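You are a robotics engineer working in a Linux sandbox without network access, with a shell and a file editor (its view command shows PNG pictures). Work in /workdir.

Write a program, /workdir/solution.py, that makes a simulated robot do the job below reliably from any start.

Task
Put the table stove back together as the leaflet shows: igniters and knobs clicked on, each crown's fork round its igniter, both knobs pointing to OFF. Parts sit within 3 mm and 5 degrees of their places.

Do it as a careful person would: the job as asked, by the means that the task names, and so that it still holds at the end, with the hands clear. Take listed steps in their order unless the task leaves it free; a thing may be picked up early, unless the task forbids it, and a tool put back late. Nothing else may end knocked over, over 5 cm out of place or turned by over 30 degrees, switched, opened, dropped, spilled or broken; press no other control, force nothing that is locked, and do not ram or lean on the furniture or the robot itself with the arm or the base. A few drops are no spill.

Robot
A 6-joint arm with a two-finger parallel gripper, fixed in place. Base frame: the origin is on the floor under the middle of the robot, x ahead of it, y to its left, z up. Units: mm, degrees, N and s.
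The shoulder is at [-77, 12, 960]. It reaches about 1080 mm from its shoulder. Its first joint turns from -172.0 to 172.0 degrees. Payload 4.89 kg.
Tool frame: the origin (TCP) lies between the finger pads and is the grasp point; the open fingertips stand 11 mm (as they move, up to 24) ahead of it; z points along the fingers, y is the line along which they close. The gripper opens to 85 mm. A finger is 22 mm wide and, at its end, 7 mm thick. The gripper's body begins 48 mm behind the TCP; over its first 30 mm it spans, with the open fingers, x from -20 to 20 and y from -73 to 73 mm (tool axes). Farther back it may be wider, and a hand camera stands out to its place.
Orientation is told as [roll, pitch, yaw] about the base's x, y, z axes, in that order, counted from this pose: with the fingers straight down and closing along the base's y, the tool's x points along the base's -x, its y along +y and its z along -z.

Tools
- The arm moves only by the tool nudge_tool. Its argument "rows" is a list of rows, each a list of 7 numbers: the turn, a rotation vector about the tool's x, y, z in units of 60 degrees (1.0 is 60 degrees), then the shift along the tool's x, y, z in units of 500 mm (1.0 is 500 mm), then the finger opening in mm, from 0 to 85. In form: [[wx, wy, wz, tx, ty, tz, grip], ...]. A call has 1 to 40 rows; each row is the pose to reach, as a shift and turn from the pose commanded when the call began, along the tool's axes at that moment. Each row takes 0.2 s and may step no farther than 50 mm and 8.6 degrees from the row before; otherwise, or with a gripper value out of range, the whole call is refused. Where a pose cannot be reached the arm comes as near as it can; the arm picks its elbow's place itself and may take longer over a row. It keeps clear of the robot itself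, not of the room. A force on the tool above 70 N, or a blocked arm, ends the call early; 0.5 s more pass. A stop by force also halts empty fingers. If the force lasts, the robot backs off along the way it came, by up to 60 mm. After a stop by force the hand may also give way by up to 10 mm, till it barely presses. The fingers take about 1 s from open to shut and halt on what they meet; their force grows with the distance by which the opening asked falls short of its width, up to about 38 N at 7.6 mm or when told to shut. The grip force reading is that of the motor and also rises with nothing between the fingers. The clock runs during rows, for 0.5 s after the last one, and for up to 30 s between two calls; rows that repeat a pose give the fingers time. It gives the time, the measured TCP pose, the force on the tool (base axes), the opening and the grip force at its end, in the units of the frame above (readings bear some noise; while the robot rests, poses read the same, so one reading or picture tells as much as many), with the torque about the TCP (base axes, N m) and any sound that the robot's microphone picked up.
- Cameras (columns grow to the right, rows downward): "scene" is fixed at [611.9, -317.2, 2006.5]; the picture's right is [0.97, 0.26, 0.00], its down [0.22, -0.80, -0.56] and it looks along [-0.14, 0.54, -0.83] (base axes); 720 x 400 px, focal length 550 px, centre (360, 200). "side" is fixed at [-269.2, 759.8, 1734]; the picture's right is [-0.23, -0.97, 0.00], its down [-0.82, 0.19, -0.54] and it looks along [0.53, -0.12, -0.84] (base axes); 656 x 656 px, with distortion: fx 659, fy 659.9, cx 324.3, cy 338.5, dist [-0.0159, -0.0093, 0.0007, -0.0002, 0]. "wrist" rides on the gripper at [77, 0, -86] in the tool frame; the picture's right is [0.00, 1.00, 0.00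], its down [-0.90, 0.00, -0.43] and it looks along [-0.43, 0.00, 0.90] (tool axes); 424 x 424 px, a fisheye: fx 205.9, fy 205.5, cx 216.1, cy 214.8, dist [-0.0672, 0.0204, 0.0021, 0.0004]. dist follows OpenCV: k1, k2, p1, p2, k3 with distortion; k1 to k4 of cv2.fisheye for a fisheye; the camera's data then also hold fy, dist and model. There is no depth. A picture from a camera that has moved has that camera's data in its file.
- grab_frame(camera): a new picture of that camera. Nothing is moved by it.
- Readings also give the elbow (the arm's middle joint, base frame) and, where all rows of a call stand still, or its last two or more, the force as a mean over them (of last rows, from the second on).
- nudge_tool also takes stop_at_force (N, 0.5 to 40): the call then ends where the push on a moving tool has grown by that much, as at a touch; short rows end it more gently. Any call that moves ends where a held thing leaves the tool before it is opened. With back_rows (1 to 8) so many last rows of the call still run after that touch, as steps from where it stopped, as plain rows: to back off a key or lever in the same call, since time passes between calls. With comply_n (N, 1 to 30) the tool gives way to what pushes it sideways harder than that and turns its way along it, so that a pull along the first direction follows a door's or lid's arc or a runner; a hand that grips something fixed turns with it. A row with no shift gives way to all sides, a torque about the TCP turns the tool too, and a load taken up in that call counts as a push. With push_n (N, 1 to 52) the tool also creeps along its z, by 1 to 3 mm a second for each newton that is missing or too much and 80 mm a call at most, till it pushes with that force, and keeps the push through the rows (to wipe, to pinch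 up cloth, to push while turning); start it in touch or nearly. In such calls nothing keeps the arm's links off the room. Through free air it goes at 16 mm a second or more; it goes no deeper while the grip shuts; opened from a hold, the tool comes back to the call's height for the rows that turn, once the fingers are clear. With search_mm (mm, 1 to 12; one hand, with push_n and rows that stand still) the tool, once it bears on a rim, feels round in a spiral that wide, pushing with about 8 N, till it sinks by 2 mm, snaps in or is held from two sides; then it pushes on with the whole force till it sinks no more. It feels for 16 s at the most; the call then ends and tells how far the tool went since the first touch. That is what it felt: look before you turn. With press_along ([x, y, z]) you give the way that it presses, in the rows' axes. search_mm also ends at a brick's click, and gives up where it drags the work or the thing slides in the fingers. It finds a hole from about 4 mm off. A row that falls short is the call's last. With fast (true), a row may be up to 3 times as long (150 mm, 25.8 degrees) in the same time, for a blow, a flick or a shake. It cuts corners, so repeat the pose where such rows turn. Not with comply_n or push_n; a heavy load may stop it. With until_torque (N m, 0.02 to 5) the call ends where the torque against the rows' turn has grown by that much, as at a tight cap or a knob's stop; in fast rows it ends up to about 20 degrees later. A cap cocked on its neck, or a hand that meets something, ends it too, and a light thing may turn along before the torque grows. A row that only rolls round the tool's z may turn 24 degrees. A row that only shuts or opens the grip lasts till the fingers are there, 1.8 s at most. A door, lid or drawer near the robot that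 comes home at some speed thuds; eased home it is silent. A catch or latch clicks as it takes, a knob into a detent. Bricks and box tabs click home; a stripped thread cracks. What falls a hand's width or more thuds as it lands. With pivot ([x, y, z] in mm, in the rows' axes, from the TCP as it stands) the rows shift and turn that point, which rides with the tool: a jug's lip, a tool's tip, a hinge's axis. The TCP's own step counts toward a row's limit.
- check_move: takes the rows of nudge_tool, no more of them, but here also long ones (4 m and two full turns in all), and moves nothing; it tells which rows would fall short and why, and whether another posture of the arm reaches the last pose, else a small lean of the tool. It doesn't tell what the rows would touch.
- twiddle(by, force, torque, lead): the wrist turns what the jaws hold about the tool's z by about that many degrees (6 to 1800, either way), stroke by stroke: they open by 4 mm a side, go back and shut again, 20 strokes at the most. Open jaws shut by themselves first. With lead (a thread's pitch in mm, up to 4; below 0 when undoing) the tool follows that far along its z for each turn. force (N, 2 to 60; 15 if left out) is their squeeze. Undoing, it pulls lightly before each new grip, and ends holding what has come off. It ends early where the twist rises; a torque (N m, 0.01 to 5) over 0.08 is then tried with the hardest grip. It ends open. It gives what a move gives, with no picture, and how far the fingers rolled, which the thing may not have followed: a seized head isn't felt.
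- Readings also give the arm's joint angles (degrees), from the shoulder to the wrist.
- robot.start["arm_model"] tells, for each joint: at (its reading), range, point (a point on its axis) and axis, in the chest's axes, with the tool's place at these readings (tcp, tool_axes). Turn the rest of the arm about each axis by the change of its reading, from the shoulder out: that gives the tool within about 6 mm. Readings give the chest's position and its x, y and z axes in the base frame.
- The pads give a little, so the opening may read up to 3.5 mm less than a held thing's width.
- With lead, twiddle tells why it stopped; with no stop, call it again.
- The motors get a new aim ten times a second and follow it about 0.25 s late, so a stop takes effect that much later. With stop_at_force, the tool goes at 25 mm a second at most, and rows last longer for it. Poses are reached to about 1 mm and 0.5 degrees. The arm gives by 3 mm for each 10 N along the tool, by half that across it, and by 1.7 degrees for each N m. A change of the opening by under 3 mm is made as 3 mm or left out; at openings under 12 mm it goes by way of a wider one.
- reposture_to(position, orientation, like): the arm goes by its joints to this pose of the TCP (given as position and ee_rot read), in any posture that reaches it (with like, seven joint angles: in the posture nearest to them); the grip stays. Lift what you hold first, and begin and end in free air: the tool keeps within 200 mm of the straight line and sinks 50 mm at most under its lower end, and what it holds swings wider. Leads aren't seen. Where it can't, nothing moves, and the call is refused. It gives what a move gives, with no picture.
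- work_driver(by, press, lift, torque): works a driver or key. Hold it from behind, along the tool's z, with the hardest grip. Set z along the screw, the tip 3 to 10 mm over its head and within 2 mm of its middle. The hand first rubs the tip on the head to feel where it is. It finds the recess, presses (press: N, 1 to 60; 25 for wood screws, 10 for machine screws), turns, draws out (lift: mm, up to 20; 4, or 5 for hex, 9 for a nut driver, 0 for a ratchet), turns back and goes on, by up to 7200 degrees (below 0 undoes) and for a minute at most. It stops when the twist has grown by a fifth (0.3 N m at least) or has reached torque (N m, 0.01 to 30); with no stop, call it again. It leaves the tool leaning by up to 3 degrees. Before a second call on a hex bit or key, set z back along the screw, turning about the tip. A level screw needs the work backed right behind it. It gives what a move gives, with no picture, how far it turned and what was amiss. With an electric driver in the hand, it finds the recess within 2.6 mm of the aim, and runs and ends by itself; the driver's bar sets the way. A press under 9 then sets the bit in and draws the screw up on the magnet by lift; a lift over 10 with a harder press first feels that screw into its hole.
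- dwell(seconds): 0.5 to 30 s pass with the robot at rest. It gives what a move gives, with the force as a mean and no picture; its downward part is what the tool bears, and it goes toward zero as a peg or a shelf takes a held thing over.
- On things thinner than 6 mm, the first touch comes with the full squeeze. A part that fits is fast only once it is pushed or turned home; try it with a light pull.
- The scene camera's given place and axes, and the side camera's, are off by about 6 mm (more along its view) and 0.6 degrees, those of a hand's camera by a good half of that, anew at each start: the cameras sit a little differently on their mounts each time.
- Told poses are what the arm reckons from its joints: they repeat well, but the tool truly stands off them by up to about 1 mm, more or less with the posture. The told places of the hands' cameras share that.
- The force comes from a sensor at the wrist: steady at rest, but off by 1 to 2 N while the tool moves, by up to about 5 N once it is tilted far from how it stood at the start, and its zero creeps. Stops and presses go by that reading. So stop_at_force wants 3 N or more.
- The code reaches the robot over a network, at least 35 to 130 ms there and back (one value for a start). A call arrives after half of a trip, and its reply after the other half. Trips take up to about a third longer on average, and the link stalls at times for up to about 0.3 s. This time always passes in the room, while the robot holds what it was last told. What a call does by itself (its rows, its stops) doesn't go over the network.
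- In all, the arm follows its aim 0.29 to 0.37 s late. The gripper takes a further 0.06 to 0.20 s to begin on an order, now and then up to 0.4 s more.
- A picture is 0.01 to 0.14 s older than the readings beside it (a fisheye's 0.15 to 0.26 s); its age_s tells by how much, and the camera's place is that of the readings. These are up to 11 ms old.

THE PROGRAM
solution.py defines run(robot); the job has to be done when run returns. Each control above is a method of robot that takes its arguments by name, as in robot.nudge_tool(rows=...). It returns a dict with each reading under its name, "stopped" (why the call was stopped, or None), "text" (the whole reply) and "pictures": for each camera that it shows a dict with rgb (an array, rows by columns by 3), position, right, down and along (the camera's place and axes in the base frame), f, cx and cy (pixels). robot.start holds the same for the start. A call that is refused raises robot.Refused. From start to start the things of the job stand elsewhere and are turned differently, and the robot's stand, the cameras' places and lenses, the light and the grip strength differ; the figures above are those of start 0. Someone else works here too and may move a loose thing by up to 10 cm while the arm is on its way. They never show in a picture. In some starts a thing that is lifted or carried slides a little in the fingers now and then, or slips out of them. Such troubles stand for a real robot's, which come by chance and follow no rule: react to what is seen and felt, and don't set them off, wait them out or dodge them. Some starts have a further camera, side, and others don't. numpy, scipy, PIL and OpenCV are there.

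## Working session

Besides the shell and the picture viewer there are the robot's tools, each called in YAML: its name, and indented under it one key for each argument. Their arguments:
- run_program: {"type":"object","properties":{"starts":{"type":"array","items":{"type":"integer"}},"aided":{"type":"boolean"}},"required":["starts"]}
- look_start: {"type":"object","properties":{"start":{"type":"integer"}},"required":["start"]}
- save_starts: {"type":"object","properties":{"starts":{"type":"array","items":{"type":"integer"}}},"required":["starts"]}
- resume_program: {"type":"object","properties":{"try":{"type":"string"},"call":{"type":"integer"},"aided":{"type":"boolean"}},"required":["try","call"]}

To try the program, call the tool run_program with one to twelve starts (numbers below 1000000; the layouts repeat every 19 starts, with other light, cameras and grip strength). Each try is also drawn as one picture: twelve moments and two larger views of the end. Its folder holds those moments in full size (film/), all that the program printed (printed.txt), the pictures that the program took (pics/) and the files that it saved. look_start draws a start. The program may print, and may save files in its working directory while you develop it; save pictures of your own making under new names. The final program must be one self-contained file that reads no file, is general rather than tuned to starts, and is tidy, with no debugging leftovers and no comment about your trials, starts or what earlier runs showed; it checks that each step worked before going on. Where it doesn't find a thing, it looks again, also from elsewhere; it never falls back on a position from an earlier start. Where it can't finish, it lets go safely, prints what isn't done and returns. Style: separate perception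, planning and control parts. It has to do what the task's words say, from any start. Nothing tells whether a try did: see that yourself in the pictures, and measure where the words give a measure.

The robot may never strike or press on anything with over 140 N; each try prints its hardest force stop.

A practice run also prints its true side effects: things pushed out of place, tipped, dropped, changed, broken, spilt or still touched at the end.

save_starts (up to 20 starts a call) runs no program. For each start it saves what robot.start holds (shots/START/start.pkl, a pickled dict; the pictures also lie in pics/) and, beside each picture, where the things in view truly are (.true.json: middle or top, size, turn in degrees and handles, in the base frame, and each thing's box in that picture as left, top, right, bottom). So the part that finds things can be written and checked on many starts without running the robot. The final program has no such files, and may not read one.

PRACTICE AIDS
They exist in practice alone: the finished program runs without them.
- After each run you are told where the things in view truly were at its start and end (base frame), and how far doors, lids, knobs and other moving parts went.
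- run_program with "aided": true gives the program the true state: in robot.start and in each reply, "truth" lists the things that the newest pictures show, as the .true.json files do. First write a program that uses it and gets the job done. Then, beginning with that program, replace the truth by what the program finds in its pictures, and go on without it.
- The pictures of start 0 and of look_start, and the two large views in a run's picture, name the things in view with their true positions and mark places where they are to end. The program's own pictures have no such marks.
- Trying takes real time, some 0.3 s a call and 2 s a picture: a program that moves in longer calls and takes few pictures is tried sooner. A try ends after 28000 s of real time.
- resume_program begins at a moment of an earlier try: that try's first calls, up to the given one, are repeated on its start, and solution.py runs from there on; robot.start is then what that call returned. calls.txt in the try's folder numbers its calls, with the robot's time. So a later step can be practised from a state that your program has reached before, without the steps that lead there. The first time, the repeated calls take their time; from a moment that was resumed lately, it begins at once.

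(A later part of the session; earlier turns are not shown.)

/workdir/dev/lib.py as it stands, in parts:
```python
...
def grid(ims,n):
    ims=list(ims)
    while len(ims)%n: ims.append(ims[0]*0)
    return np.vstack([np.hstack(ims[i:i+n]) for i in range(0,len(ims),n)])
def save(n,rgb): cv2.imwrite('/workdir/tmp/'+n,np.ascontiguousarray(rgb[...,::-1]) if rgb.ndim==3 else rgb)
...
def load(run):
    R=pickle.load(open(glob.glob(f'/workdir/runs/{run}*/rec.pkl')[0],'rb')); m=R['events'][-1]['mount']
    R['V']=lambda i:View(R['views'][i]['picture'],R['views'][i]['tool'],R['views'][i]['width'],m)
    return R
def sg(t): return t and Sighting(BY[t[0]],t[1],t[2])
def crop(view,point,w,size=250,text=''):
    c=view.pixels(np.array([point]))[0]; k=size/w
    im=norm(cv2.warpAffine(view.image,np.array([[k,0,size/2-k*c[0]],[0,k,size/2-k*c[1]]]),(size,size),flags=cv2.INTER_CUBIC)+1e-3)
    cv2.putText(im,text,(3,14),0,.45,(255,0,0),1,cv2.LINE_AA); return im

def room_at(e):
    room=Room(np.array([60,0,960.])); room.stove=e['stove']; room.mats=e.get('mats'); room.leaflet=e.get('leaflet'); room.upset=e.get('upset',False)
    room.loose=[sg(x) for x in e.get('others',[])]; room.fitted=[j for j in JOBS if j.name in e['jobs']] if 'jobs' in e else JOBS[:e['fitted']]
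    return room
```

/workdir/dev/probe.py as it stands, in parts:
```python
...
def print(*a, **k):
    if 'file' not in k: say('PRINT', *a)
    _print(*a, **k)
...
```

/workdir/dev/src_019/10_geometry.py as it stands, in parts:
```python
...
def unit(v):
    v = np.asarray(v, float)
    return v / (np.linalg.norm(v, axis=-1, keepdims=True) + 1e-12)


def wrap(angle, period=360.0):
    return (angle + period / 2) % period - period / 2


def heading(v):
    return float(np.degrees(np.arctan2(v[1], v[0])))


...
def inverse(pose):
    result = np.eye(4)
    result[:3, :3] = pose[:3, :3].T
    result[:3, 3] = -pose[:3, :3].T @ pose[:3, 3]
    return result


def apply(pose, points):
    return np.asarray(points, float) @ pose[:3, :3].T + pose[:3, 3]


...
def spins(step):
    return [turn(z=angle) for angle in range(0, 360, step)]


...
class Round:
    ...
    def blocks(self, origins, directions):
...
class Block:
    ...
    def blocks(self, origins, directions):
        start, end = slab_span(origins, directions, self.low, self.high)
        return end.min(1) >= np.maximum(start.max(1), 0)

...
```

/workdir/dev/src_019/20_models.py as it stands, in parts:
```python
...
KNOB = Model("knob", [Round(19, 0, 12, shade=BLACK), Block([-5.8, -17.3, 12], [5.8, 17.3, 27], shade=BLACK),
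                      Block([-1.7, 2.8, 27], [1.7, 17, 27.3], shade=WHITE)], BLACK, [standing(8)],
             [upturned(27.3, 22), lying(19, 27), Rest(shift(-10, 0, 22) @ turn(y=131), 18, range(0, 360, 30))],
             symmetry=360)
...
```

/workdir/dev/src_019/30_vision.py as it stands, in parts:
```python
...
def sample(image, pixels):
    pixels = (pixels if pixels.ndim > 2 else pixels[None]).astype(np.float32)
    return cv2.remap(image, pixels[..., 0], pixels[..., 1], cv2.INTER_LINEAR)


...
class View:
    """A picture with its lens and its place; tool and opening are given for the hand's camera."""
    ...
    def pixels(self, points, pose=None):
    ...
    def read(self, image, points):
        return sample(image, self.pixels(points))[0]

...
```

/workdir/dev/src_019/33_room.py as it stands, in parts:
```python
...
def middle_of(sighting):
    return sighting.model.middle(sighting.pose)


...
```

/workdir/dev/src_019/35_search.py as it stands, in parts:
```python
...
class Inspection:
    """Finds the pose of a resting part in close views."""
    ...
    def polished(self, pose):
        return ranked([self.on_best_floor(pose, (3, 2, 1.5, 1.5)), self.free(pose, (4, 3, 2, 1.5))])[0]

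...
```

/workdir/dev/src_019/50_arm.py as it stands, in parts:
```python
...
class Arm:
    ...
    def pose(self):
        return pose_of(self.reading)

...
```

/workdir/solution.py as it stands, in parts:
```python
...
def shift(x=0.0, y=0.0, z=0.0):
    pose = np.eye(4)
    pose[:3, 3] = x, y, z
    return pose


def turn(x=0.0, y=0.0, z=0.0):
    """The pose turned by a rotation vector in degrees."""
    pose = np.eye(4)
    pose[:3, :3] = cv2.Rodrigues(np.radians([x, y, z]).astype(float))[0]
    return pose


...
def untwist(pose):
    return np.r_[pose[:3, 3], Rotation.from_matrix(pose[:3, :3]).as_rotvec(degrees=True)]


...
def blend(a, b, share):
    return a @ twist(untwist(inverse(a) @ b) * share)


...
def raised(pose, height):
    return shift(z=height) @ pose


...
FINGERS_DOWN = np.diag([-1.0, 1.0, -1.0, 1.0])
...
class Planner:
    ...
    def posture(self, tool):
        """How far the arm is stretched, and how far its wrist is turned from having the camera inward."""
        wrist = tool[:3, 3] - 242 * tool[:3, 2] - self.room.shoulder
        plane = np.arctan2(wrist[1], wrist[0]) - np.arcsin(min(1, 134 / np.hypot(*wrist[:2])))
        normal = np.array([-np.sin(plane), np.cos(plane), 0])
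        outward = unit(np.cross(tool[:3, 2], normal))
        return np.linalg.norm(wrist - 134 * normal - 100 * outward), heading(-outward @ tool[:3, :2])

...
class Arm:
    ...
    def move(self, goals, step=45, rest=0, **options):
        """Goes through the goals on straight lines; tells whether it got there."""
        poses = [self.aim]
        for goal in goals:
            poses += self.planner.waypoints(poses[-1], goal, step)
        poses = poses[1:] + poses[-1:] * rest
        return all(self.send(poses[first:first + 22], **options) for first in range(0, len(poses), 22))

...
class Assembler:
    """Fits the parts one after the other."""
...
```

View /workdir/tmp/u2.png

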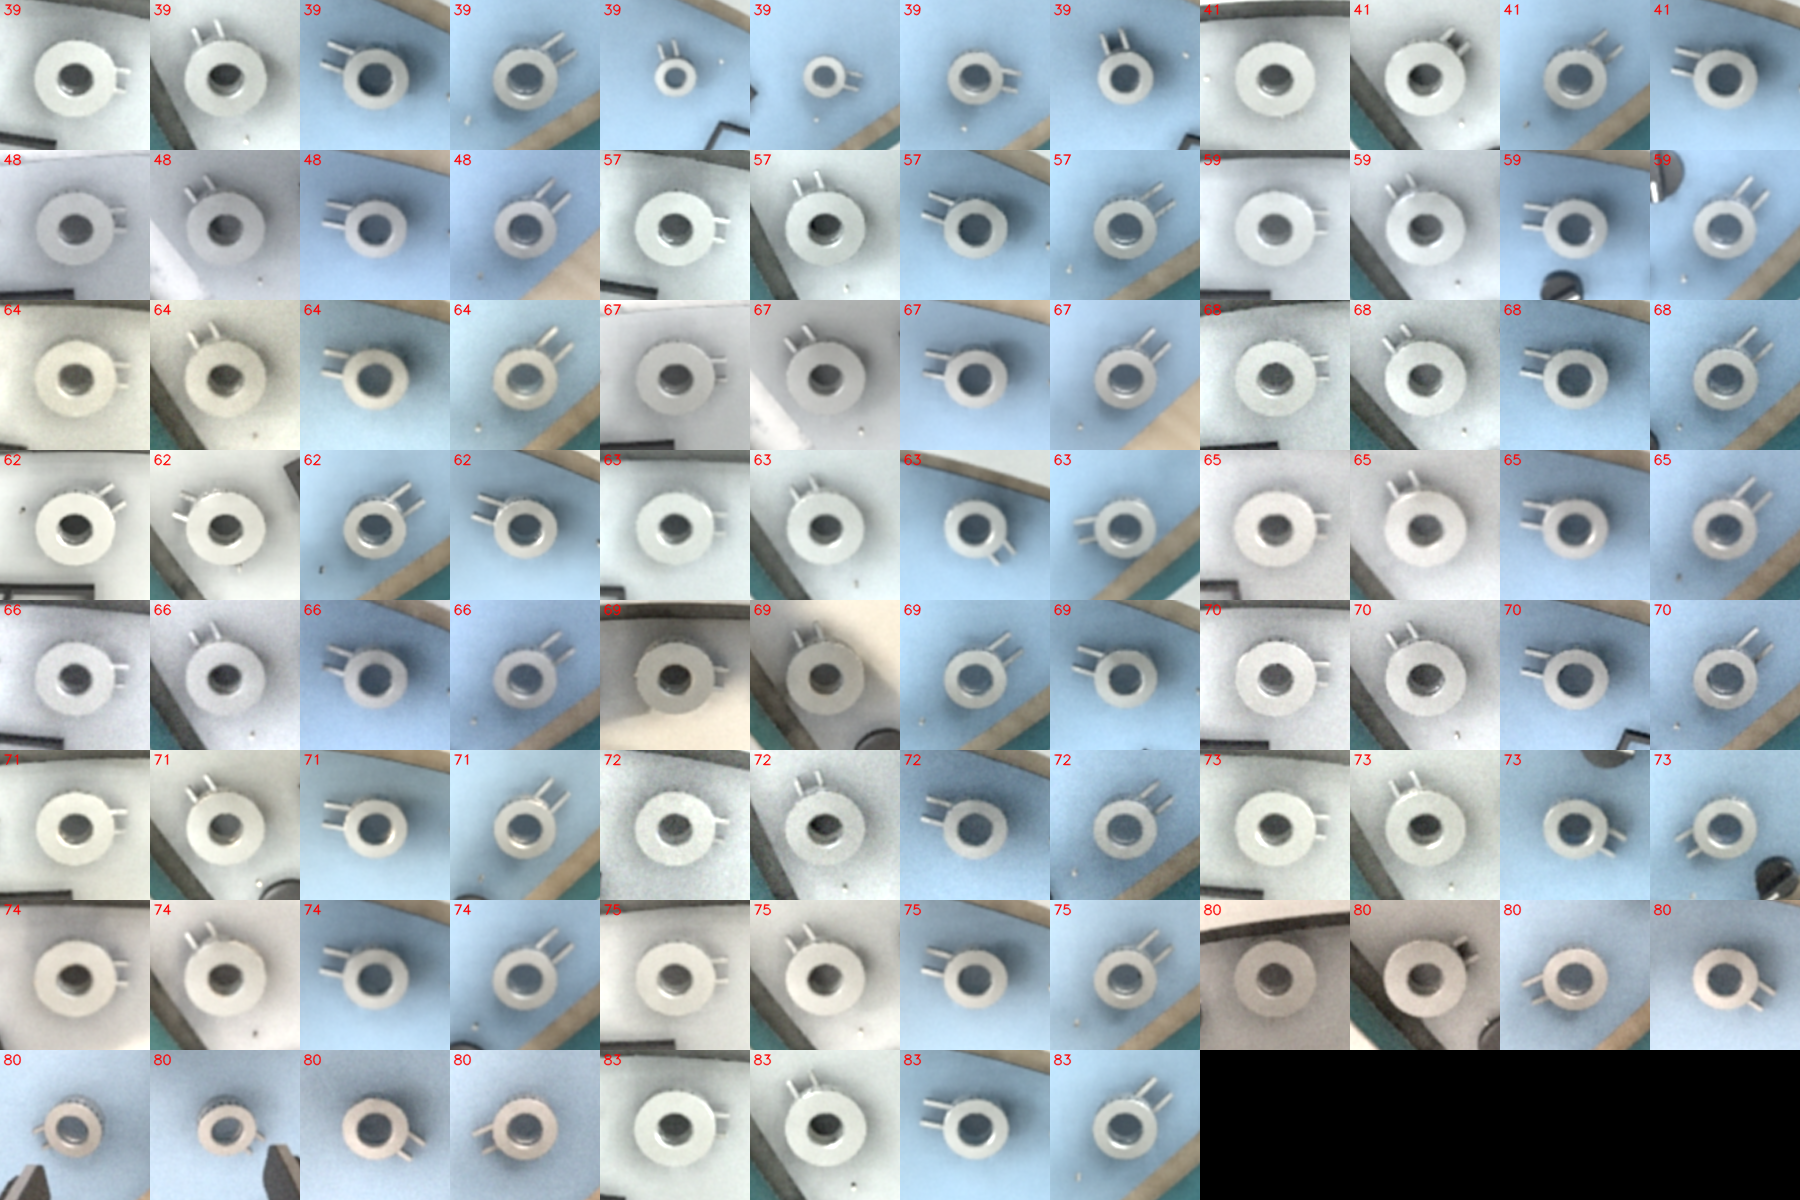

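```bash
cd /workdir/dev && cat > u3.py <<'E'
exec(open('lib.py').read())
D=pickle.load(open('turns.pkl','rb'))
ANG=np.arange(0,360,2)
def prongs(model,pose,view,off=4.0,soft=.06,mode='min',z=6.5):
    body=model.solids[0]; eye=apply(inverse(pose),view.eye)
    ys=-np.linspace(body.radius+1,39.5,8)
    out=[]
    for side in(-1,1):
        def at(x):
            c=(side*8.45+x+1j*ys)[None]*np.exp(1j*np.radians(ANG))[:,None]
            return np.dstack([c.real,c.imag,z+0*c.real])
        P=[at(x) for x in(-off,0,off)]
        seen=np.all([~body.blocks(p.reshape(-1,3),unit(eye-p.reshape(-1,3))).reshape(p.shape[:2])&(sample(view.clear,view.pixels(apply(pose,p)))>.99) for p in P],0)
        l,m,r=(np.log(sample(view.image,view.pixels(apply(pose,p))).mean(2)+10) for p in P)
        ridge=m-np.maximum(l,r) if mode=='min' else m-(l+r)/2 if mode=='mean' else m-(l+r)/2-.25*abs(l-r)
        out.append((np.tanh(ridge/soft)*seen).mean(1))
    return np.array(out)
C=[d for d in D if 'crown' in d['result'][0]]
for d in C: d['V']=[View(v['picture'],v['tool'],v['width'],d['mount']) for v in d['views']]
for mode in('min','mix','mean'):
 for soft in(.03,.06,.12):
  for comb in('sum','min'):
    res={'examine':[],'seat':[]}
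    for d in C:
        s=sg(d['result']); sc=np.sum([prongs(s.model,s.pose,v,soft=soft,mode=mode) for v in d['V']],0)
        sc=sc.mean(0) if comb=='sum' else sc.min(0)
        err=wrap(heading(s.pose[:3,0])+ANG-d['truth']['yaw'])
        near=abs(err)<10; res[d['kind']].append((sc[near].max(),sc[~near].max(),err[near][sc[near].argmax()]))
    print(mode,soft,comb,*[f"| {k} true {np.sort(np.array(r)[:,0])[:3]} false {np.sort(np.array(r)[:,1])[::-1][:2]} margin {np.sort(np.array(r)[:,0]-np.array(r)[:,1])[:3]} err {abs(np.array(r)[:,2]).max():.1f}" for k,r in res.items()])
E
python3 u3.py
```

```text
min 0.03 sum | examine true [-0.17  0.7   0.93] false [0.68 0.41] margin [-0.12  0.81  1.06] err 1.6 | seat true [-0.44 -0.4  -0.33] false [0.19 0.07] margin [-0.32 -0.17 -0.11] err 2.5
min 0.03 min | examine true [-0.47 -0.2   0.26] false [0.38 0.14] margin [-0.17 -0.14  0.54] err 1.6 | seat true [-0.74 -0.5  -0.46] false [ 0.   -0.02] margin [-0.51 -0.16 -0.04] err 4.3
min 0.06 sum | examine true [-0.19  0.73  0.93] false [0.58 0.4 ] margin [-0.15  0.71  1.  ] err 1.6 | seat true [-0.46 -0.37 -0.31] false [0.11 0.11] margin [-0.28 -0.14 -0.12] err 2.6
min 0.06 min | examine true [-0.41 -0.24  0.35] false [0.22 0.11] margin [-0.21 -0.18  0.51] err 1.6 | seat true [-0.69 -0.47 -0.43] false [-0.12 -0.14] margin [-0.42 -0.07 -0.06] err 4.3
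min 0.12 sum | examine true [-0.15  0.8   0.89] false [0.5  0.39] margin [-0.12  0.63  0.85] err 0.9 | seat true [-0.41 -0.33 -0.33] false [0.13 0.12] margin [-0.26 -0.15 -0.14] err 2.6
min 0.12 min | examine true [-0.25 -0.19  0.48] false [0.11 0.06] margin [-0.15 -0.14  0.56] err 1.6 | seat true [-0.57 -0.48 -0.42] false [-0.1  -0.13] margin [-0.36 -0.18 -0.16] err 4.3
mix 0.03 sum | examine true [0.29 1.05 1.27] false [0.87 0.67] margin [0.14 0.88 0.98] err 1.6 | seat true [-0.09 -0.    0.2 ] false [0.81 0.64] margin [-0.44 -0.39 -0.18] err 2.9
mix 0.03 min | examine true [0.21 0.77 0.84] false [0.62 0.33] margin [0.16 0.81 0.91] err 1.6 | seat true [-0.14 -0.07 -0.  ] false [0.3  0.26] margin [-0.17 -0.11 -0.09] err 4.3
mix 0.06 sum | examine true [0.23 1.03 1.17] false [0.75 0.62] margin [0.14 0.82 0.99] err 1.7 | seat true [-0.07 -0.01  0.2 ] false [0.78 0.59] margin [-0.45 -0.29 -0.18] err 2.6
mix 0.06 min | examine true [0.19 0.7  0.89] false [0.38 0.21] margin [0.16 0.73 0.93] err 1.6 | seat true [-0.16 -0.09 -0.03] false [0.18 0.11] margin [-0.11 -0.08 -0.02] err 2.9
mix 0.12 sum | examine true [0.15 0.98 1.07] false [0.65 0.6 ] margin [0.11 0.77 0.81] err 1.6 | seat true [-0.05  0.01  0.14] false [0.68 0.52] margin [-0.43 -0.17 -0.14] err 2.6
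mix 0.12 min | examine true [0.15 0.62 0.86] false [0.2  0.12] margin [0.13 0.63 0.88] err 1.6 | seat true [-0.13 -0.09 -0.08] false [0.13 0.11] margin [-0.17 -0.07 -0.01] err 3.0
mean 0.03 sum | examine true [0.68 1.19 1.33] false [1.18 1.13] margin [0.17 0.54 0.65] err 2.7 | seat true [0.58 0.62 0.68] false [1.54 1.2 ] margin [-0.3  -0.24 -0.13] err 4.4
mean 0.03 min | examine true [0.6  1.12 1.23] false [1.02 0.87] margin [0.13 0.61 0.68] err 2.7 | seat true [0.05 0.08 0.09] false [1.26 1.07] margin [-0.8  -0.57 -0.54] err 3.0
mean 0.06 sum | examine true [0.6  1.14 1.24] false [0.99 0.94] margin [0.21 0.68 0.72] err 2.0 | seat true [0.52 0.55 0.68] false [1.41 1.15] margin [-0.25 -0.24 -0.16] err 4.4
mean 0.06 min | examine true [0.52 1.06 1.19] false [0.62 0.53] margin [0.13 0.79 0.8 ] err 2.0 | seat true [0.08 0.12 0.2 ] false [1.12 0.88] margin [-0.53 -0.4  -0.33] err 3.0
mean 0.12 sum | examine true [0.44 1.05 1.13] false [0.83 0.82] margin [0.19 0.63 0.63] err 1.7 | seat true [0.5  0.51 0.67] false [1.14 1.06] margin [-0.17 -0.13 -0.1 ] err 4.1
mean 0.12 min | examine true [0.39 1.02 1.1 ] false [0.33 0.28] margin [0.16 0.88 0.9 ] err 1.6 | seat true [0.08 0.18 0.2 ] false [0.83 0.63] margin [-0.32 -0.28 -0.13] err 3.0
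```

```bash
cd /workdir/dev && sed -i '/^for mode in/,$d' u3.py && cat > u4.py <<'E'
exec(open('u3.py').read())
rows=[]
for d in C:
    s=sg(d['result']); sc=np.sum([prongs(s.model,s.pose,v,soft=.08,mode='mix') for v in d['V']],0).min(0)
    err=wrap(heading(s.pose[:3,0])+ANG-d['truth']['yaw']); near=abs(err)<10
    rows.append((sc[near].max()-sc[~near].max(),sc[near].max(),err[~near][sc[~near].argmax()],d))
ims=[]
for kind,n in(('examine',3),('seat',13)):
  for m,t,fe,d in sorted([r for r in rows if r[3]['kind']==kind],key=lambda r:r[0])[:n]:
    s=sg(d['result']); print(kind,d['run'],s.model.name,round(m,2),round(t,2),round(fe))
    for v in d['V'][:2]: ims.append(crop(v,middle_of(s),150,225,f"{d['run'][-2:]} {m:.2f} {fe:.0f}"))
save('u4.png',grid(ims,8))
E
python3 u4.py
```

```text
examine 019_start80 small crown 0.15 0.18 -102
examine 018_start69 large crown 0.69 0.67 164
examine 019_start83 large crown 0.92 0.89 26
seat 019_start80 small crown -0.14 -0.09 -16
seat 015_start48 large crown -0.08 -0.05 22
seat 018_start65 large crown 0.02 0.05 -146
seat 019_start74 small crown 0.02 -0.05 -26
seat 017_start67 large crown 0.03 0.1 94
seat 018_start63 large crown 0.04 -0.01 110
seat 018_start63 small crown 0.06 -0.17 128
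seat 015_start41 large crown 0.07 0.05 -24
seat 019_start73 small crown 0.08 0.01 99
seat 017_start59 large crown 0.11 -0.01 142
seat 018_start69 small crown 0.12 0.04 92
seat 018_start66 small crown 0.12 0.02 -166
seat 019_start83 small crown 0.13 0.11 12
```

View /workdir/tmp/u4.png

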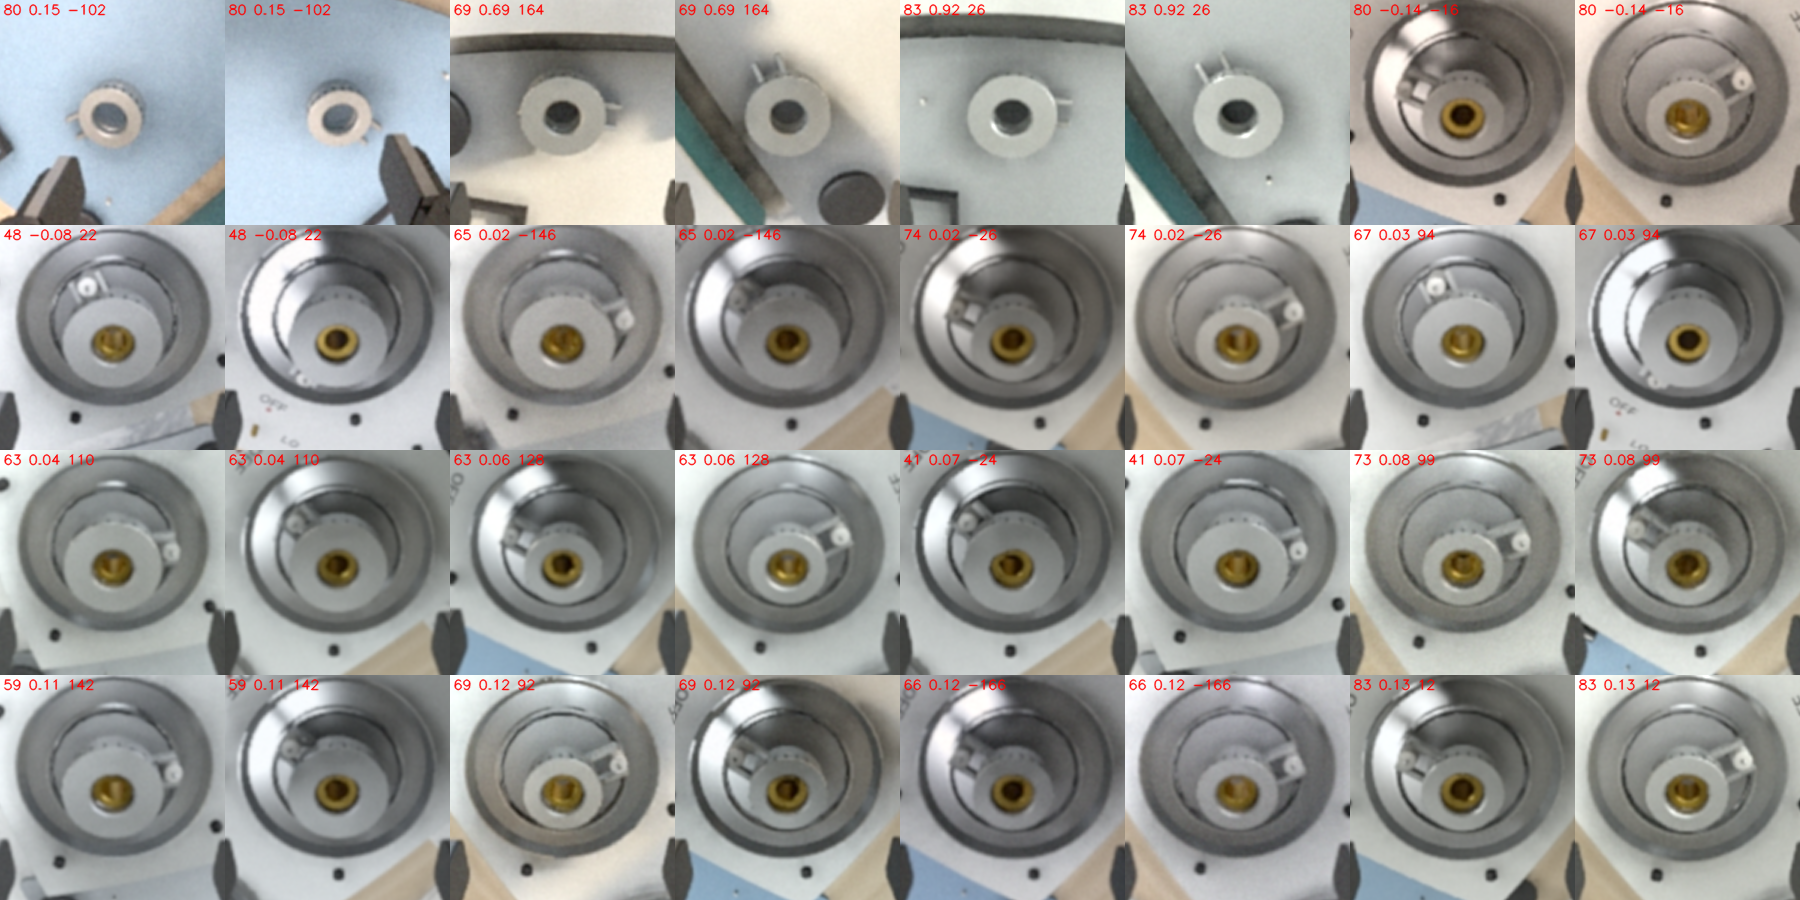

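```bash
cd /workdir/dev && cat > u5.py <<'E'
exec(open('u3.py').read())
for z in (5,6.5):
  res={'examine':[],'seat':[]}
  for d in C:
    s=sg(d['result']); sc=np.sum([prongs(s.model,s.pose,v,soft=.08,mode='mix',z=z) for v in d['V']],0).min(0)
    err=wrap(heading(s.pose[:3,0])+ANG-d['truth']['yaw']); near=abs(err)<8
    res[d['kind']].append((sc[near].max(),sc[~near].max(),err[near][sc[near].argmax()]))
    if d['run']=='019_start80': print(z,d['kind'],s.model.name,np.array(res[d['kind']][-1]))
  for k,r in res.items(): r=np.array(r); print(z,k,'true',np.sort(r[:,0])[:4],'false',np.sort(r[:,1])[::-1][:4],'err',np.sort(abs(r[:,2]))[::-1][:4])
out={'examine':[],'seat':[]}
for d in D:
    if d['result'][0]!='knob': continue
    V=[View(v['picture'],v['tool'],v['width'],d['mount']) for v in d['views']]; s=sg(d['result']); room=room_at(d['event']); I=Inspection(KNOB,V,room)
    a,b=(I.polished(s.pose@sp).score for sp in spins(180)); out[d['kind']].append((a-b,a,wrap(heading(s.pose[:3,0])-d['truth']['yaw'])))
for k,r in out.items(): r=np.array(r); print('knob',k,np.sort(r[:,0])[:5],np.sort(r[:,1])[:3],np.sort(abs(r[:,2]))[::-1][:5])
E
python3 u5.py; sed -n 1,75p ../runs/019_start88/log.txt | cut -c1-230
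```

```text
5 examine large crown [ 1.08  0.05 -1.56]
5 seat large crown [ 1.12  0.12 -0.49]
5 examine small crown [ 1.46  0.04 -0.49]
5 examine small crown [-0.13  0.05 -0.37]
5 examine small crown [ 1.48 -0.06 -0.2 ]
5 seat small crown [-0.12 -0.09  0.  ]
5 examine true [-0.13  0.55  0.71  0.95] false [0.38 0.21 0.17 0.16] err [1.59 1.56 0.9  0.84]
5 seat true [-0.22 -0.12 -0.06 -0.02] false [0.28 0.22 0.19 0.16] err [2.79 2.56 2.19 2.13]
6.5 examine large crown [ 1.09  0.02 -1.56]
6.5 seat large crown [ 1.25  0.06 -0.49]
6.5 examine small crown [ 1.61  0.06 -0.49]
6.5 examine small crown [ 0.18  0.02 -0.37]
6.5 examine small crown [ 1.6  -0.06 -0.2 ]
6.5 seat small crown [-0.09  0.05  2.  ]
6.5 examine true [0.18 0.67 0.89 0.94] false [0.29 0.16 0.16 0.13] err [1.59 1.59 1.56 0.9 ]
6.5 seat true [-0.17 -0.09 -0.05 -0.05] false [0.17 0.11 0.07 0.06] err [2.99 2.89 2.56 2.4 ]
knob examine [0.18 0.28 0.29 0.29 0.29] [0.61 0.65 0.68] [2.63 2.53 2.19 2.01 1.93]
knob seat [0.25 0.26 0.26 0.26 0.27] [0.63 0.68 0.69] [1.36 0.78 0.77 0.76 0.76]
[18 t30] stove [422.7 578.5 800.2   0.    0.  -45. ] mount [ 2.5  0.  -6.4 -0.  -0.2  0.1]
[28 t44] survey 0 28 mats True leaflet True
[28 t44] ===== large burner's igniter
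[32 t69] examine [12, 13] hint 0.78 igniter at [244.5  77.3 -46.6] tilt 90 score 0.86 ERR [-3.8  2.2  0.5] truetilt 90 axisdot -4.4 2s
[32 t69] plan seats=False cost 2.6 graspcost 0.2 open 23 lean 12 posture [666.  -49.8] took 0.2
[39 t82]    call {} [248.5  78.7  -3.5] F [-0.7, 0.0, -0.7] w 0.0 stopped in row 3: the held thing left the tool; the commanded pose is now the measured one
[39 t83] PRINT large burner's igniter: the igniter has slipped out of the fingers
[44 t91] examine [15, 16] hint 0.90 igniter at [236.7  86.4 -46.7] tilt 90 score 0.84 ERR [-3.9  2.1  0.5] truetilt 90 axisdot -4.5 2s
[44 t91] plan seats=False cost 2.1 graspcost 0.0 open 23 lean 0 posture [647.7 -56.9] took 0.1
[51 t107] picked 10.9
[55 t113]    call {'stop_at_force': 3} [ -0.5 -82.6  25. ] F [-0.2, 0.7, 0.2] w 10.9 stopped in row 8: F
[57 t118] put down igniter at [ -2.4 -83.1   5. ] tilt 90 score 1.00 ERR [-292.8   51.5   52.1] truetilt 90 axisdot -278.4
[61 t125] examine [18, 19] hint 1.00 igniter at [ -1.2 -82.9   5.5] tilt 90 score 0.64 ERR [-2.9  1.8  0.6] truetilt 90 axisdot -3.3 1s
[69 t140] darkness 0.15
[69 t140] darkness 0.62
[69 t140] ends igniter at [  3.3 -82.8   5.5] tilt 90 score 0.64 ERR [ 0.4 -1.3  0.6] truetilt 90 axisdot -1.2
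[69 t140] plan seats=False cost 6.6 graspcost 0.0 open 23 lean 55 posture [489.9 -56.2] took 2.1
[77 t155] picked 10.9
[82 t165]    call {'stop_at_force': 3} [  -0.1 -100.4   34.6] F [1.2, 0.7, 0.3] w 10.9 stopped in row 6: F
[84 t170] put down igniter at [  0.  -81.5  17.1] tilt 0 score 1.00 ERR [-1.   1.8 12.3] truetilt 90
[89 t179] examine [23, 24] hint 1.00 igniter at [ -0.8 -82.2  14.8] tilt 0 score 0.62 ERR [-0.1 -0.   0.9] truetilt 0 1s
[89 t179] darkness 0.12
[89 t179] darkness 0.36
[89 t179] ends igniter at [ -0.8 -82.2  14.8] tilt 0 score 0.62 ERR [-0.1 -0.   0.9] truetilt 0
[89 t179] plan seats=True cost 0.6 graspcost 0.3 open 27 lean 8 posture [466.7  -1.9] took 2.1
[95 t193] picked 10.9
[99 t198] hold 26 moved [ 0. -0.  0.] [ 0. -0. -0.] igniter at [-100.5   -1.9   34. ] tilt 0 score 1.00 ERR [-0.7  0.2  0.2] truetilt 0
[101 t199]    call {'stop_at_force': 4} [-99.3  -1.6  52.3] F [0.0, 0.5, -0.1] w 10.9 stopped in row 6: F
[102 t201]    call {'stop_at_force': 24} [-99.3  -1.6  44.2] F [0.0, 0.0, 3.4] w 10.9 heard: snap | stopped in row 15: F
[102 t204] inserted True [ 0.4  0.4 -0.4]
[108 t215] SEATED igniter at [-99.8  -1.3  19.6] tilt 0 score 0.69 ERR [-0.1  0.4 -0.2] truetilt 0
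[108 t215] ===== small burner's igniter
[113 t224] examine [29, 30] hint 0.57 igniter at [-194.7  196.3  -54.5] tilt 90 score 0.59 ERR [4.6 2.1 0.7] truetilt 90 axisdot -5.1 1s
[113 t224] plan seats=False cost 2.6 graspcost 0.2 open 23 lean 12 posture [779.1 -31.1] took 0.1
[119 t240] PRINT small burner's igniter: the igniter is no longer where it was seen
[126 t253] examine [32, 33] hint 0.59 igniter at [-117.2  155.3  -54.5] tilt 90 score 0.34 ERR [ 5.4 -1.7  0.7] truetilt 90 axisdot -4.4 7s
[133 t278] examine [34, 35, 36] hint 0.59 igniter at [-183.9  206.8  -45.2] tilt 0 score 0.18 ERR [-5.3 81.9 10. ] truetilt 90 11s
[140 t300] examine [37, 38] hint 0.34 igniter at [-117.9  155.9  -54.4] tilt 90 score 0.27 ERR [ 5.4 -0.7  0.7] truetilt 90 axisdot -4.9 8s
[146 t322] examine [39, 40] hint 0.34 NONE [-249.9 -222.2  -43.5] 4s
[150 t333] examine [41, 42] hint 0.33 NONE [-507.  -126.3  -43.4] 4s
[156 t350] examine [43, 44] hint 0.33 NONE [ 544.8 -164.5  -50.5] 4s
[166 t368] survey 0 60 mats True leaflet True
[170 t406] examine [50, 51] hint 0.41 igniter at [ 26.8 261.2 -48.5] tilt 133 score 0.26 ERR [182.1 -28.7   6.6] truetilt 90 axisdot -130.1 4s
[176 t422] examine [52, 53] hint 0.37 igniter at [100.7  48.   18.1] tilt 114 score 0.27 ERR [ 176.5 -106.7   -1.7] truetilt 0 axisdot 174.9 10s
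[180 t438] examine [54, 55] hint 0.27 igniter at [111.6  44.6  31.2] tilt 0 score 0.33 ERR [ 181.8 -116.8   11.4] truetilt 0 10s
[185 t459] examine [56, 57] hint 0.35 NONE [ 543.4 -162.9  -50.4] 3s
[192 t477] examine [58, 59] hint 0.34 NONE [-509.1 -107.6  -43.7] 6s
[196 t491] examine [60, 61] hint 0.34 igniter at [-141.3 -225.   -54.5] tilt 90 score 0.20 ERR [-187.7 -128.3  -74.3] truetilt 0 axisdot -43.5 6s
[200 t504] examine [62, 63] hint 0.20 igniter at [-109.1 -131.4  -54.5] tilt 90 score 0.34 ERR [-98.7 -85.1 -74.4] truetilt 0 axisdot -10.7 6s
[205 t519] examine [64, 65] hint 0.33 igniter at [114.1  43.2  31.3] tilt 0 score 0.30 ERR [ 182.5 -119.5   11.5] truetilt 0 9s
[209 t536] examine [66, 67] hint 0.32 igniter at [-95.4  -1.4  44.8] tilt 0 score 0.30 ERR [ 2.9 -2.8 24.9] truetilt 0 10s
[213 t552] examine [68, 69] hint 0.30 igniter at [-89.2  -4.4  44.8] tilt 0 score 0.29 ERR [ 5.2 -9.3 25. ] truetilt 0 9s
[217 t567] examine [70, 71] hint 0.31 igniter at [-89.7  -3.2  44.8] tilt 0 score 0.39 ERR [ 5.7 -8.2 25. ] truetilt 0 9s
[221 t584] examine [72, 73] hint 0.29 igniter at [95.5 30.7 37.3] tilt 130 score 0.16 ERR [ 160.6 -115.2   17.4] truetilt 0 axisdot 42.3 7s
[225 t596] examine [74, 75] hint 0.29 igniter at [84.9 37.  31.3] tilt 0 score 0.23 ERR [ 157.5 -103.2   11.5] truetilt 0 10s
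[229 t613] examine [76, 77] hint 0.23 igniter at [89.6 30.6 23.1] tilt 34 score 0.20 ERR [ 156.3 -111.1    3.3] truetilt 0 10s
[233 t629] examine [78, 79] hint 0.28 igniter at [87.5 40.  17.7] tilt 120 score 0.23 ERR [ 161.5 -103.    -2.1] truetilt 0 axisdot -100.2 9s
[237 t645] examine [80, 81] hint 0.23 igniter at [103.5  47.8  18.5] tilt 81 score 0.20 ERR [ 178.3 -108.8   -1.4] truetilt 0 axisdot 197.5 10s
[241 t660] examine [82, 83] hint 0.27 igniter at [-81.7  12.3  41.5] tilt 62 score 0.17 ERR [22.3 -2.9 21.7] truetilt 0 axisdot -26.1 10s
[274 t708] survey 1 68 mats True leaflet True
[278 t745] examine [98, 99] hint 0.38 igniter at [-89.9  -4.7  44.8] tilt 0 score 0.37 ERR [ 4.5 -9.1 24.9] truetilt 0 9s
[285 t766] examine [100, 101] hint 0.37 NONE [213.7 -89.1 -44. ] 4s
[293 t783] examine [102, 103] hint 0.35 igniter at [-185.9 -121.8    2.6] tilt 107 score 0.34 ERR [-146.1  -23.9  -17.2] truetilt 0 axisdot 80.0 8s
[299 t800] examine [104, 105] hint 0.33 igniter at [-108.5 -131.2  -54.5] tilt 90 score 0.28 ERR [-98.2 -85.3 -74.3] truetilt 0 axisdot -13.8 5s
[307 t816] examine [106, 107] hint 0.28 igniter at [-93.4 -13.3  33.1] tilt 96 score 0.63 ERR [ -4.  -12.7  13.3] truetilt 0 axisdot 14.6 6s
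[316 t843] darkness -0.14
[316 t843] darkness 0.28
[316 t843] ends igniter at [-91.4 -17.4  33.6] tilt 84 score 0.63 ERR [ -5.6 -16.9  13.8] truetilt 0 axisdot -19.1
[316 t843] plan seats=False cost 6.0 graspcost 0.0 open 23 lean 45 posture [ 417.3 -164.4] took 7.0
[320 t857] PRINT small burner's igniter: the igniter is no longer where it was seen
[326 t870] examine [111, 112] hint 0.63 igniter at [-88.6  -6.6  44.8] tilt 0 score 0.30 ERR [  4.1 -11.3  25. ] truetilt 0 10s
[333 t896] examine [113, 114, 115] hint 0.63 igniter at [-118.4    8.1   10.9] tilt 104 score 0.17 ERR [-6.6 20.1 -8.9] truetilt 0 axisdot -22.7 13s
[337 t917] examine [116, 117] hint 0.33 igniter at [110.6  44.6  29.8] tilt 56 score 0.23 ERR [ 181.1 -116.1    9.9] truetilt 0 axisdot -163.4 9s
[342 t939] examine [118, 119] hint 0.32 NONE [-534.1 -131.1  -42. ] 4s
[347 t952] examine [120, 121] hint 0.30 igniter at [-115.6    0.6   17.8] tilt 0 score 0.19 ERR [-10.   12.9  -2.1] truetilt 0 9s
```

```bash
cd /workdir/dev && cat > u6.py <<'E'
exec(open('lib.py').read())
R=pickle.load(open('/workdir/runs/019_start88/rec.pkl','rb'))
R['views']=R['views'][:130]; R['events']=[e for e in R['events'] if e['last']<130]
os.rename('/workdir/runs/019_start88/rec.pkl','/workdir/runs/019_start88/rec_full.pk'); pickle.dump(R,open('/workdir/runs/019_start88/rec.pkl','wb'))
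R=load('019_start88'); p=np.array([444,773,745.])
ims=[]
for i in (31,32,33,34,35,36,37,38,46,47,48,49):
    v=R['V'](i); ims.append(crop(v,p,140,300,f'{i} eye {np.round(apply(inverse(R["events"][3]["stove"]),v.eye))}'))
save('u6.png',grid(ims,6))
E
python3 u6.py
```

```text
(no output)
```

View /workdir/tmp/u6.png

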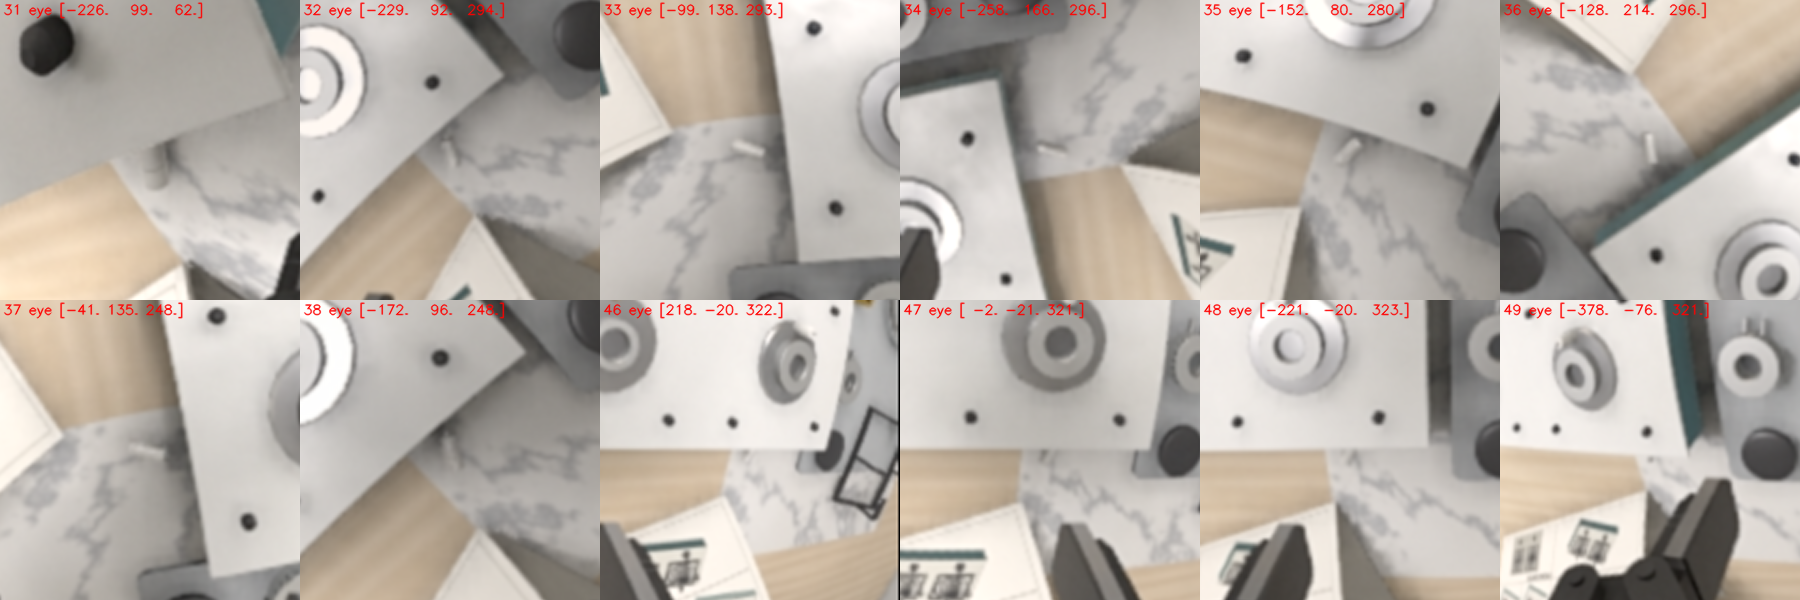

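```bash
cd /workdir && cat build.sh && cat src/*.py > solution.py && cat >> solution.py <<'E'

def run(robot):
    import pickle
    A = Assembler(robot); arm, P = A.arm, A.planner
    home = shift(480, 0, 950) @ FINGERS_DOWN
    arm.move([shift(300, 400, 1000) @ turn(z=45) @ FINGERS_DOWN, home], rest=2)
    out = []
    for az, z, lean, roll in product((-12, 25), (775, 840), (-15, 0, 12, 25), (0, 90, -90, 160)):
        for r in range(420, 200, -20):
            tool = shift(60, 0, z) @ turn(z=az) @ shift(r) @ turn(y=-lean) @ turn(z=roll) @ FINGERS_DOWN
            poses = [blend(arm.aim, raised(tool, 60), s) for s in (0.5, 1)] + [tool]
            steps = [untwist(inverse(arm.aim) @ p) for p in poses]
            res = robot.check_move(rows=[[float(v) for v in (*s[3:] / 60, *s[:3] / 500, 28)] for s in steps])
            out.append((az, z, lean, roll, r, P.posture(tool), res['text'], {k: v for k, v in res.items() if k not in ('text', 'pictures')}))
            if 'short' in res['text'] and 'row ' in res['text'] and 'would meet' in res['text']: break
    pickle.dump(out, open('reach.pkl', 'wb'))
    print(out[0][6], out[0][7]); print(out[-1][6], out[-1][7])
E
```

```text
#!/bin/bash
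cd /workdir; cat src/*.py > solution.py; [ "$1" = dev ] && cat dev/probe.py >> solution.py; python3 -c "import ast;ast.parse(open('solution.py').read())"; wc -l solution.py
```

run_program:
  starts: [72]
  aided: true

```text
start 72: the program ran to its end; ended at 57 s after 518 calls; force stops 0; side effects: none; picture: runs/020_start72/film.png
truly, at the start (base frame, mm): table stove middle [558.0, 160.0, 778.0], turned -90.0 degrees; drip ring middle [483.0, 570.0, 754.0], turned -90.0 degrees; mixer tube middle [489.0, 403.0, 761.0], turned 101.0 degrees; large burner crown middle [570.0, 430.0, 758.0], turned -90.0 degrees; large burner cap middle [740.0, 369.0, 752.0], turned -76.0 degrees; pan support middle [713.0, 557.0, 777.0], turned 175.0 degrees; drip ring middle [483.0, -250.0, 754.0], turned -90.0 degrees; mixer tube middle [498.0, -110.0, 761.0], turned -90.0 degrees; small burner crown middle [567.0, -110.0, 758.0], turned -90.0 degrees; small burner cap middle [693.0, -114.0, 756.0], turned 125.0 degrees; pan support middle [711.0, -267.0, 777.0], turned 101.0 degrees; igniter middle [648.0, 411.0, 753.0], turned 27.0 degrees; stove knob middle [397.0, 440.0, 760.0], turned -45.0 degrees; igniter middle [639.0, -105.0, 762.0], turned -90.0 degrees; stove knob middle [388.0, -67.0, 758.0], turned 35.0 degrees; blue drying board middle [573.0, -200.0, 748.0], turned -90.0 degrees
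truly, at the end (base frame, mm): table stove middle [558.0, 160.0, 778.0], turned -90.0 degrees; drip ring middle [483.0, 570.0, 754.0], turned -90.0 degrees; mixer tube middle [489.0, 403.0, 761.0], turned 101.0 degrees; large burner crown middle [570.0, 430.0, 758.0], turned -90.0 degrees; large burner cap middle [740.0, 369.0, 752.0], turned -76.0 degrees; pan support middle [713.0, 557.0, 777.0], turned 175.0 degrees; drip ring middle [483.0, -250.0, 754.0], turned -90.0 degrees; mixer tube middle [498.0, -110.0, 761.0], turned -90.0 degrees; small burner crown middle [567.0, -110.0, 758.0], turned -90.0 degrees; small burner cap middle [693.0, -114.0, 756.0], turned 125.0 degrees; pan support middle [711.0, -267.0, 777.0], turned 101.0 degrees; igniter middle [648.0, 411.0, 753.0], turned 27.0 degrees; stove knob middle [397.0, 440.0, 760.0], turned -45.0 degrees; igniter middle [639.0, -105.0, 762.0], turned -90.0 degrees; stove knob middle [388.0, -67.0, 758.0], turned 35.0 degrees; blue drying board middle [573.0, -200.0, 748.0], turned -90.0 degrees
rm would meet the robot's body; short by 15.0 mm and 0.0 degrees; no clear posture reaches the last pose from here; it does with the tool turned by [11.0, -10.0, 3.0] degrees about the base axes)", 'truth': [{'name': 'table stove', 'centre': [558.0, 160.0, 778.0], 'size': [404.0, 254.0, 77.0], 'yaw': -90.0, 'tilt': 0, 'foot_top_z': [740.0, 817.0]}, {'name': 'drip ring', 'centre': [483.0, 570.0, 754.0], 'size': [132.0, 132.0, 12.0], 'yaw': -90.0, 'tilt': 0, 'foot_top_z': [748.0, 760.0]}, {'name': 'mixer tube', 'centre': [489.0, 403.0, 761.0], 'size': [24.0, 24.0, 26.0], 'yaw': 101.0, 'tilt': 0, 'foot_top_z': [748.0, 774.0]}, {'name': 'large burner crown', 'centre': [570.0, 430.0, 758.0], 'size': [58.0, 70.0, 21.0],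 'yaw': -90.0, 'tilt': 0, 'foot_top_z': [748.0, 769.0]}, {'name': 'large burner cap', 'centre': [740.0, 369.0, 752.0], 'size': [58.0, 58.0, 16.0], 'yaw': -76.0, 'tilt': 21, 'foot_top_z': [732.0, 772.0]}, {'name': 'pan support', 'centre': [713.0, 557.0, 777.0], 'size': [150.0, 150.0, 58.0], 'yaw': 175.0, 'tilt': 0, 'foot_top_z': [748.0, 806.0]}, {'name': 'drip ring', 'centre': [483.0, -250.0, 754.0], 'size': [132.0, 132.0, 12.0], 'yaw': -90.0, 'tilt': 0, 'foot_top_z': [748.0, 760.0]}, {'name': 'mixer tube', 'centre': [498.0, -110.0, 761.0], 'size': [24.0, 24.0, 26.0], 'yaw': -90.0, 'tilt': 0, 'foot_top_z': [748.0, 774.0]}, {'name': 'small burner crown', 'centre': [567.0, -110.0, 758.0], 'size': [46.0, 64.0, 21.0], 'yaw': -90.0, 'tilt': 0, 'foot_top_z': [748.0, 769.0]}, {'name': 'small burner cap', 'centre': [693.0, -114.0, 756.0], 'size': [46.0, 46.0, 16.0], 'yaw': 125.0, 'tilt': 0, 'foot_top_z': [748.0, 763.0]}, {'name': 'pan support', 'centre': [711.0, -267.0, 777.0], 'size': [150.0, 150.0, 58.0], 'yaw': 101.0, 'tilt': 0, 'foot_top_z': [748.0, 806.0]}, {'name': 'igniter', 'centre': [648.0, 411.0, 753.0], 'size': [11.0, 11.0, 29.0], 'yaw': 27.0, 'tilt': 90, 'foot_top_z': [747.0, 760.0]}, {'name': 'stove knob', 'centre': [397.0, 440.0, 760.0], 'size': [38.0, 38.0, 27.0], 'yaw': -45.0, 'tilt': 24, 'foot_top_z': [737.0, 783.0]}, {'name': 'igniter', 'centre': [639.0, -105.0, 762.0], 'size': [11.0, 11.0, 29.0], 'yaw': -90.0, 'tilt': 0, 'foot_top_z': [748.0, 777.0]}, {'name': 'stove knob', 'centre': [388.0, -67.0, 758.0], 'size': [38.0, 38.0, 27.0], 'yaw': 35.0, 'tilt': 15, 'foot_top_z': [738.0, 778.0]}, {'name': 'blue drying board', 'centre': [573.0, -200.0, 748.0], 'size': [280.0, 340.0, 16.0], 'yaw': -90.0, 'tilt': 0, 'foot_top_z': [740.0, 756.0]}]}
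```

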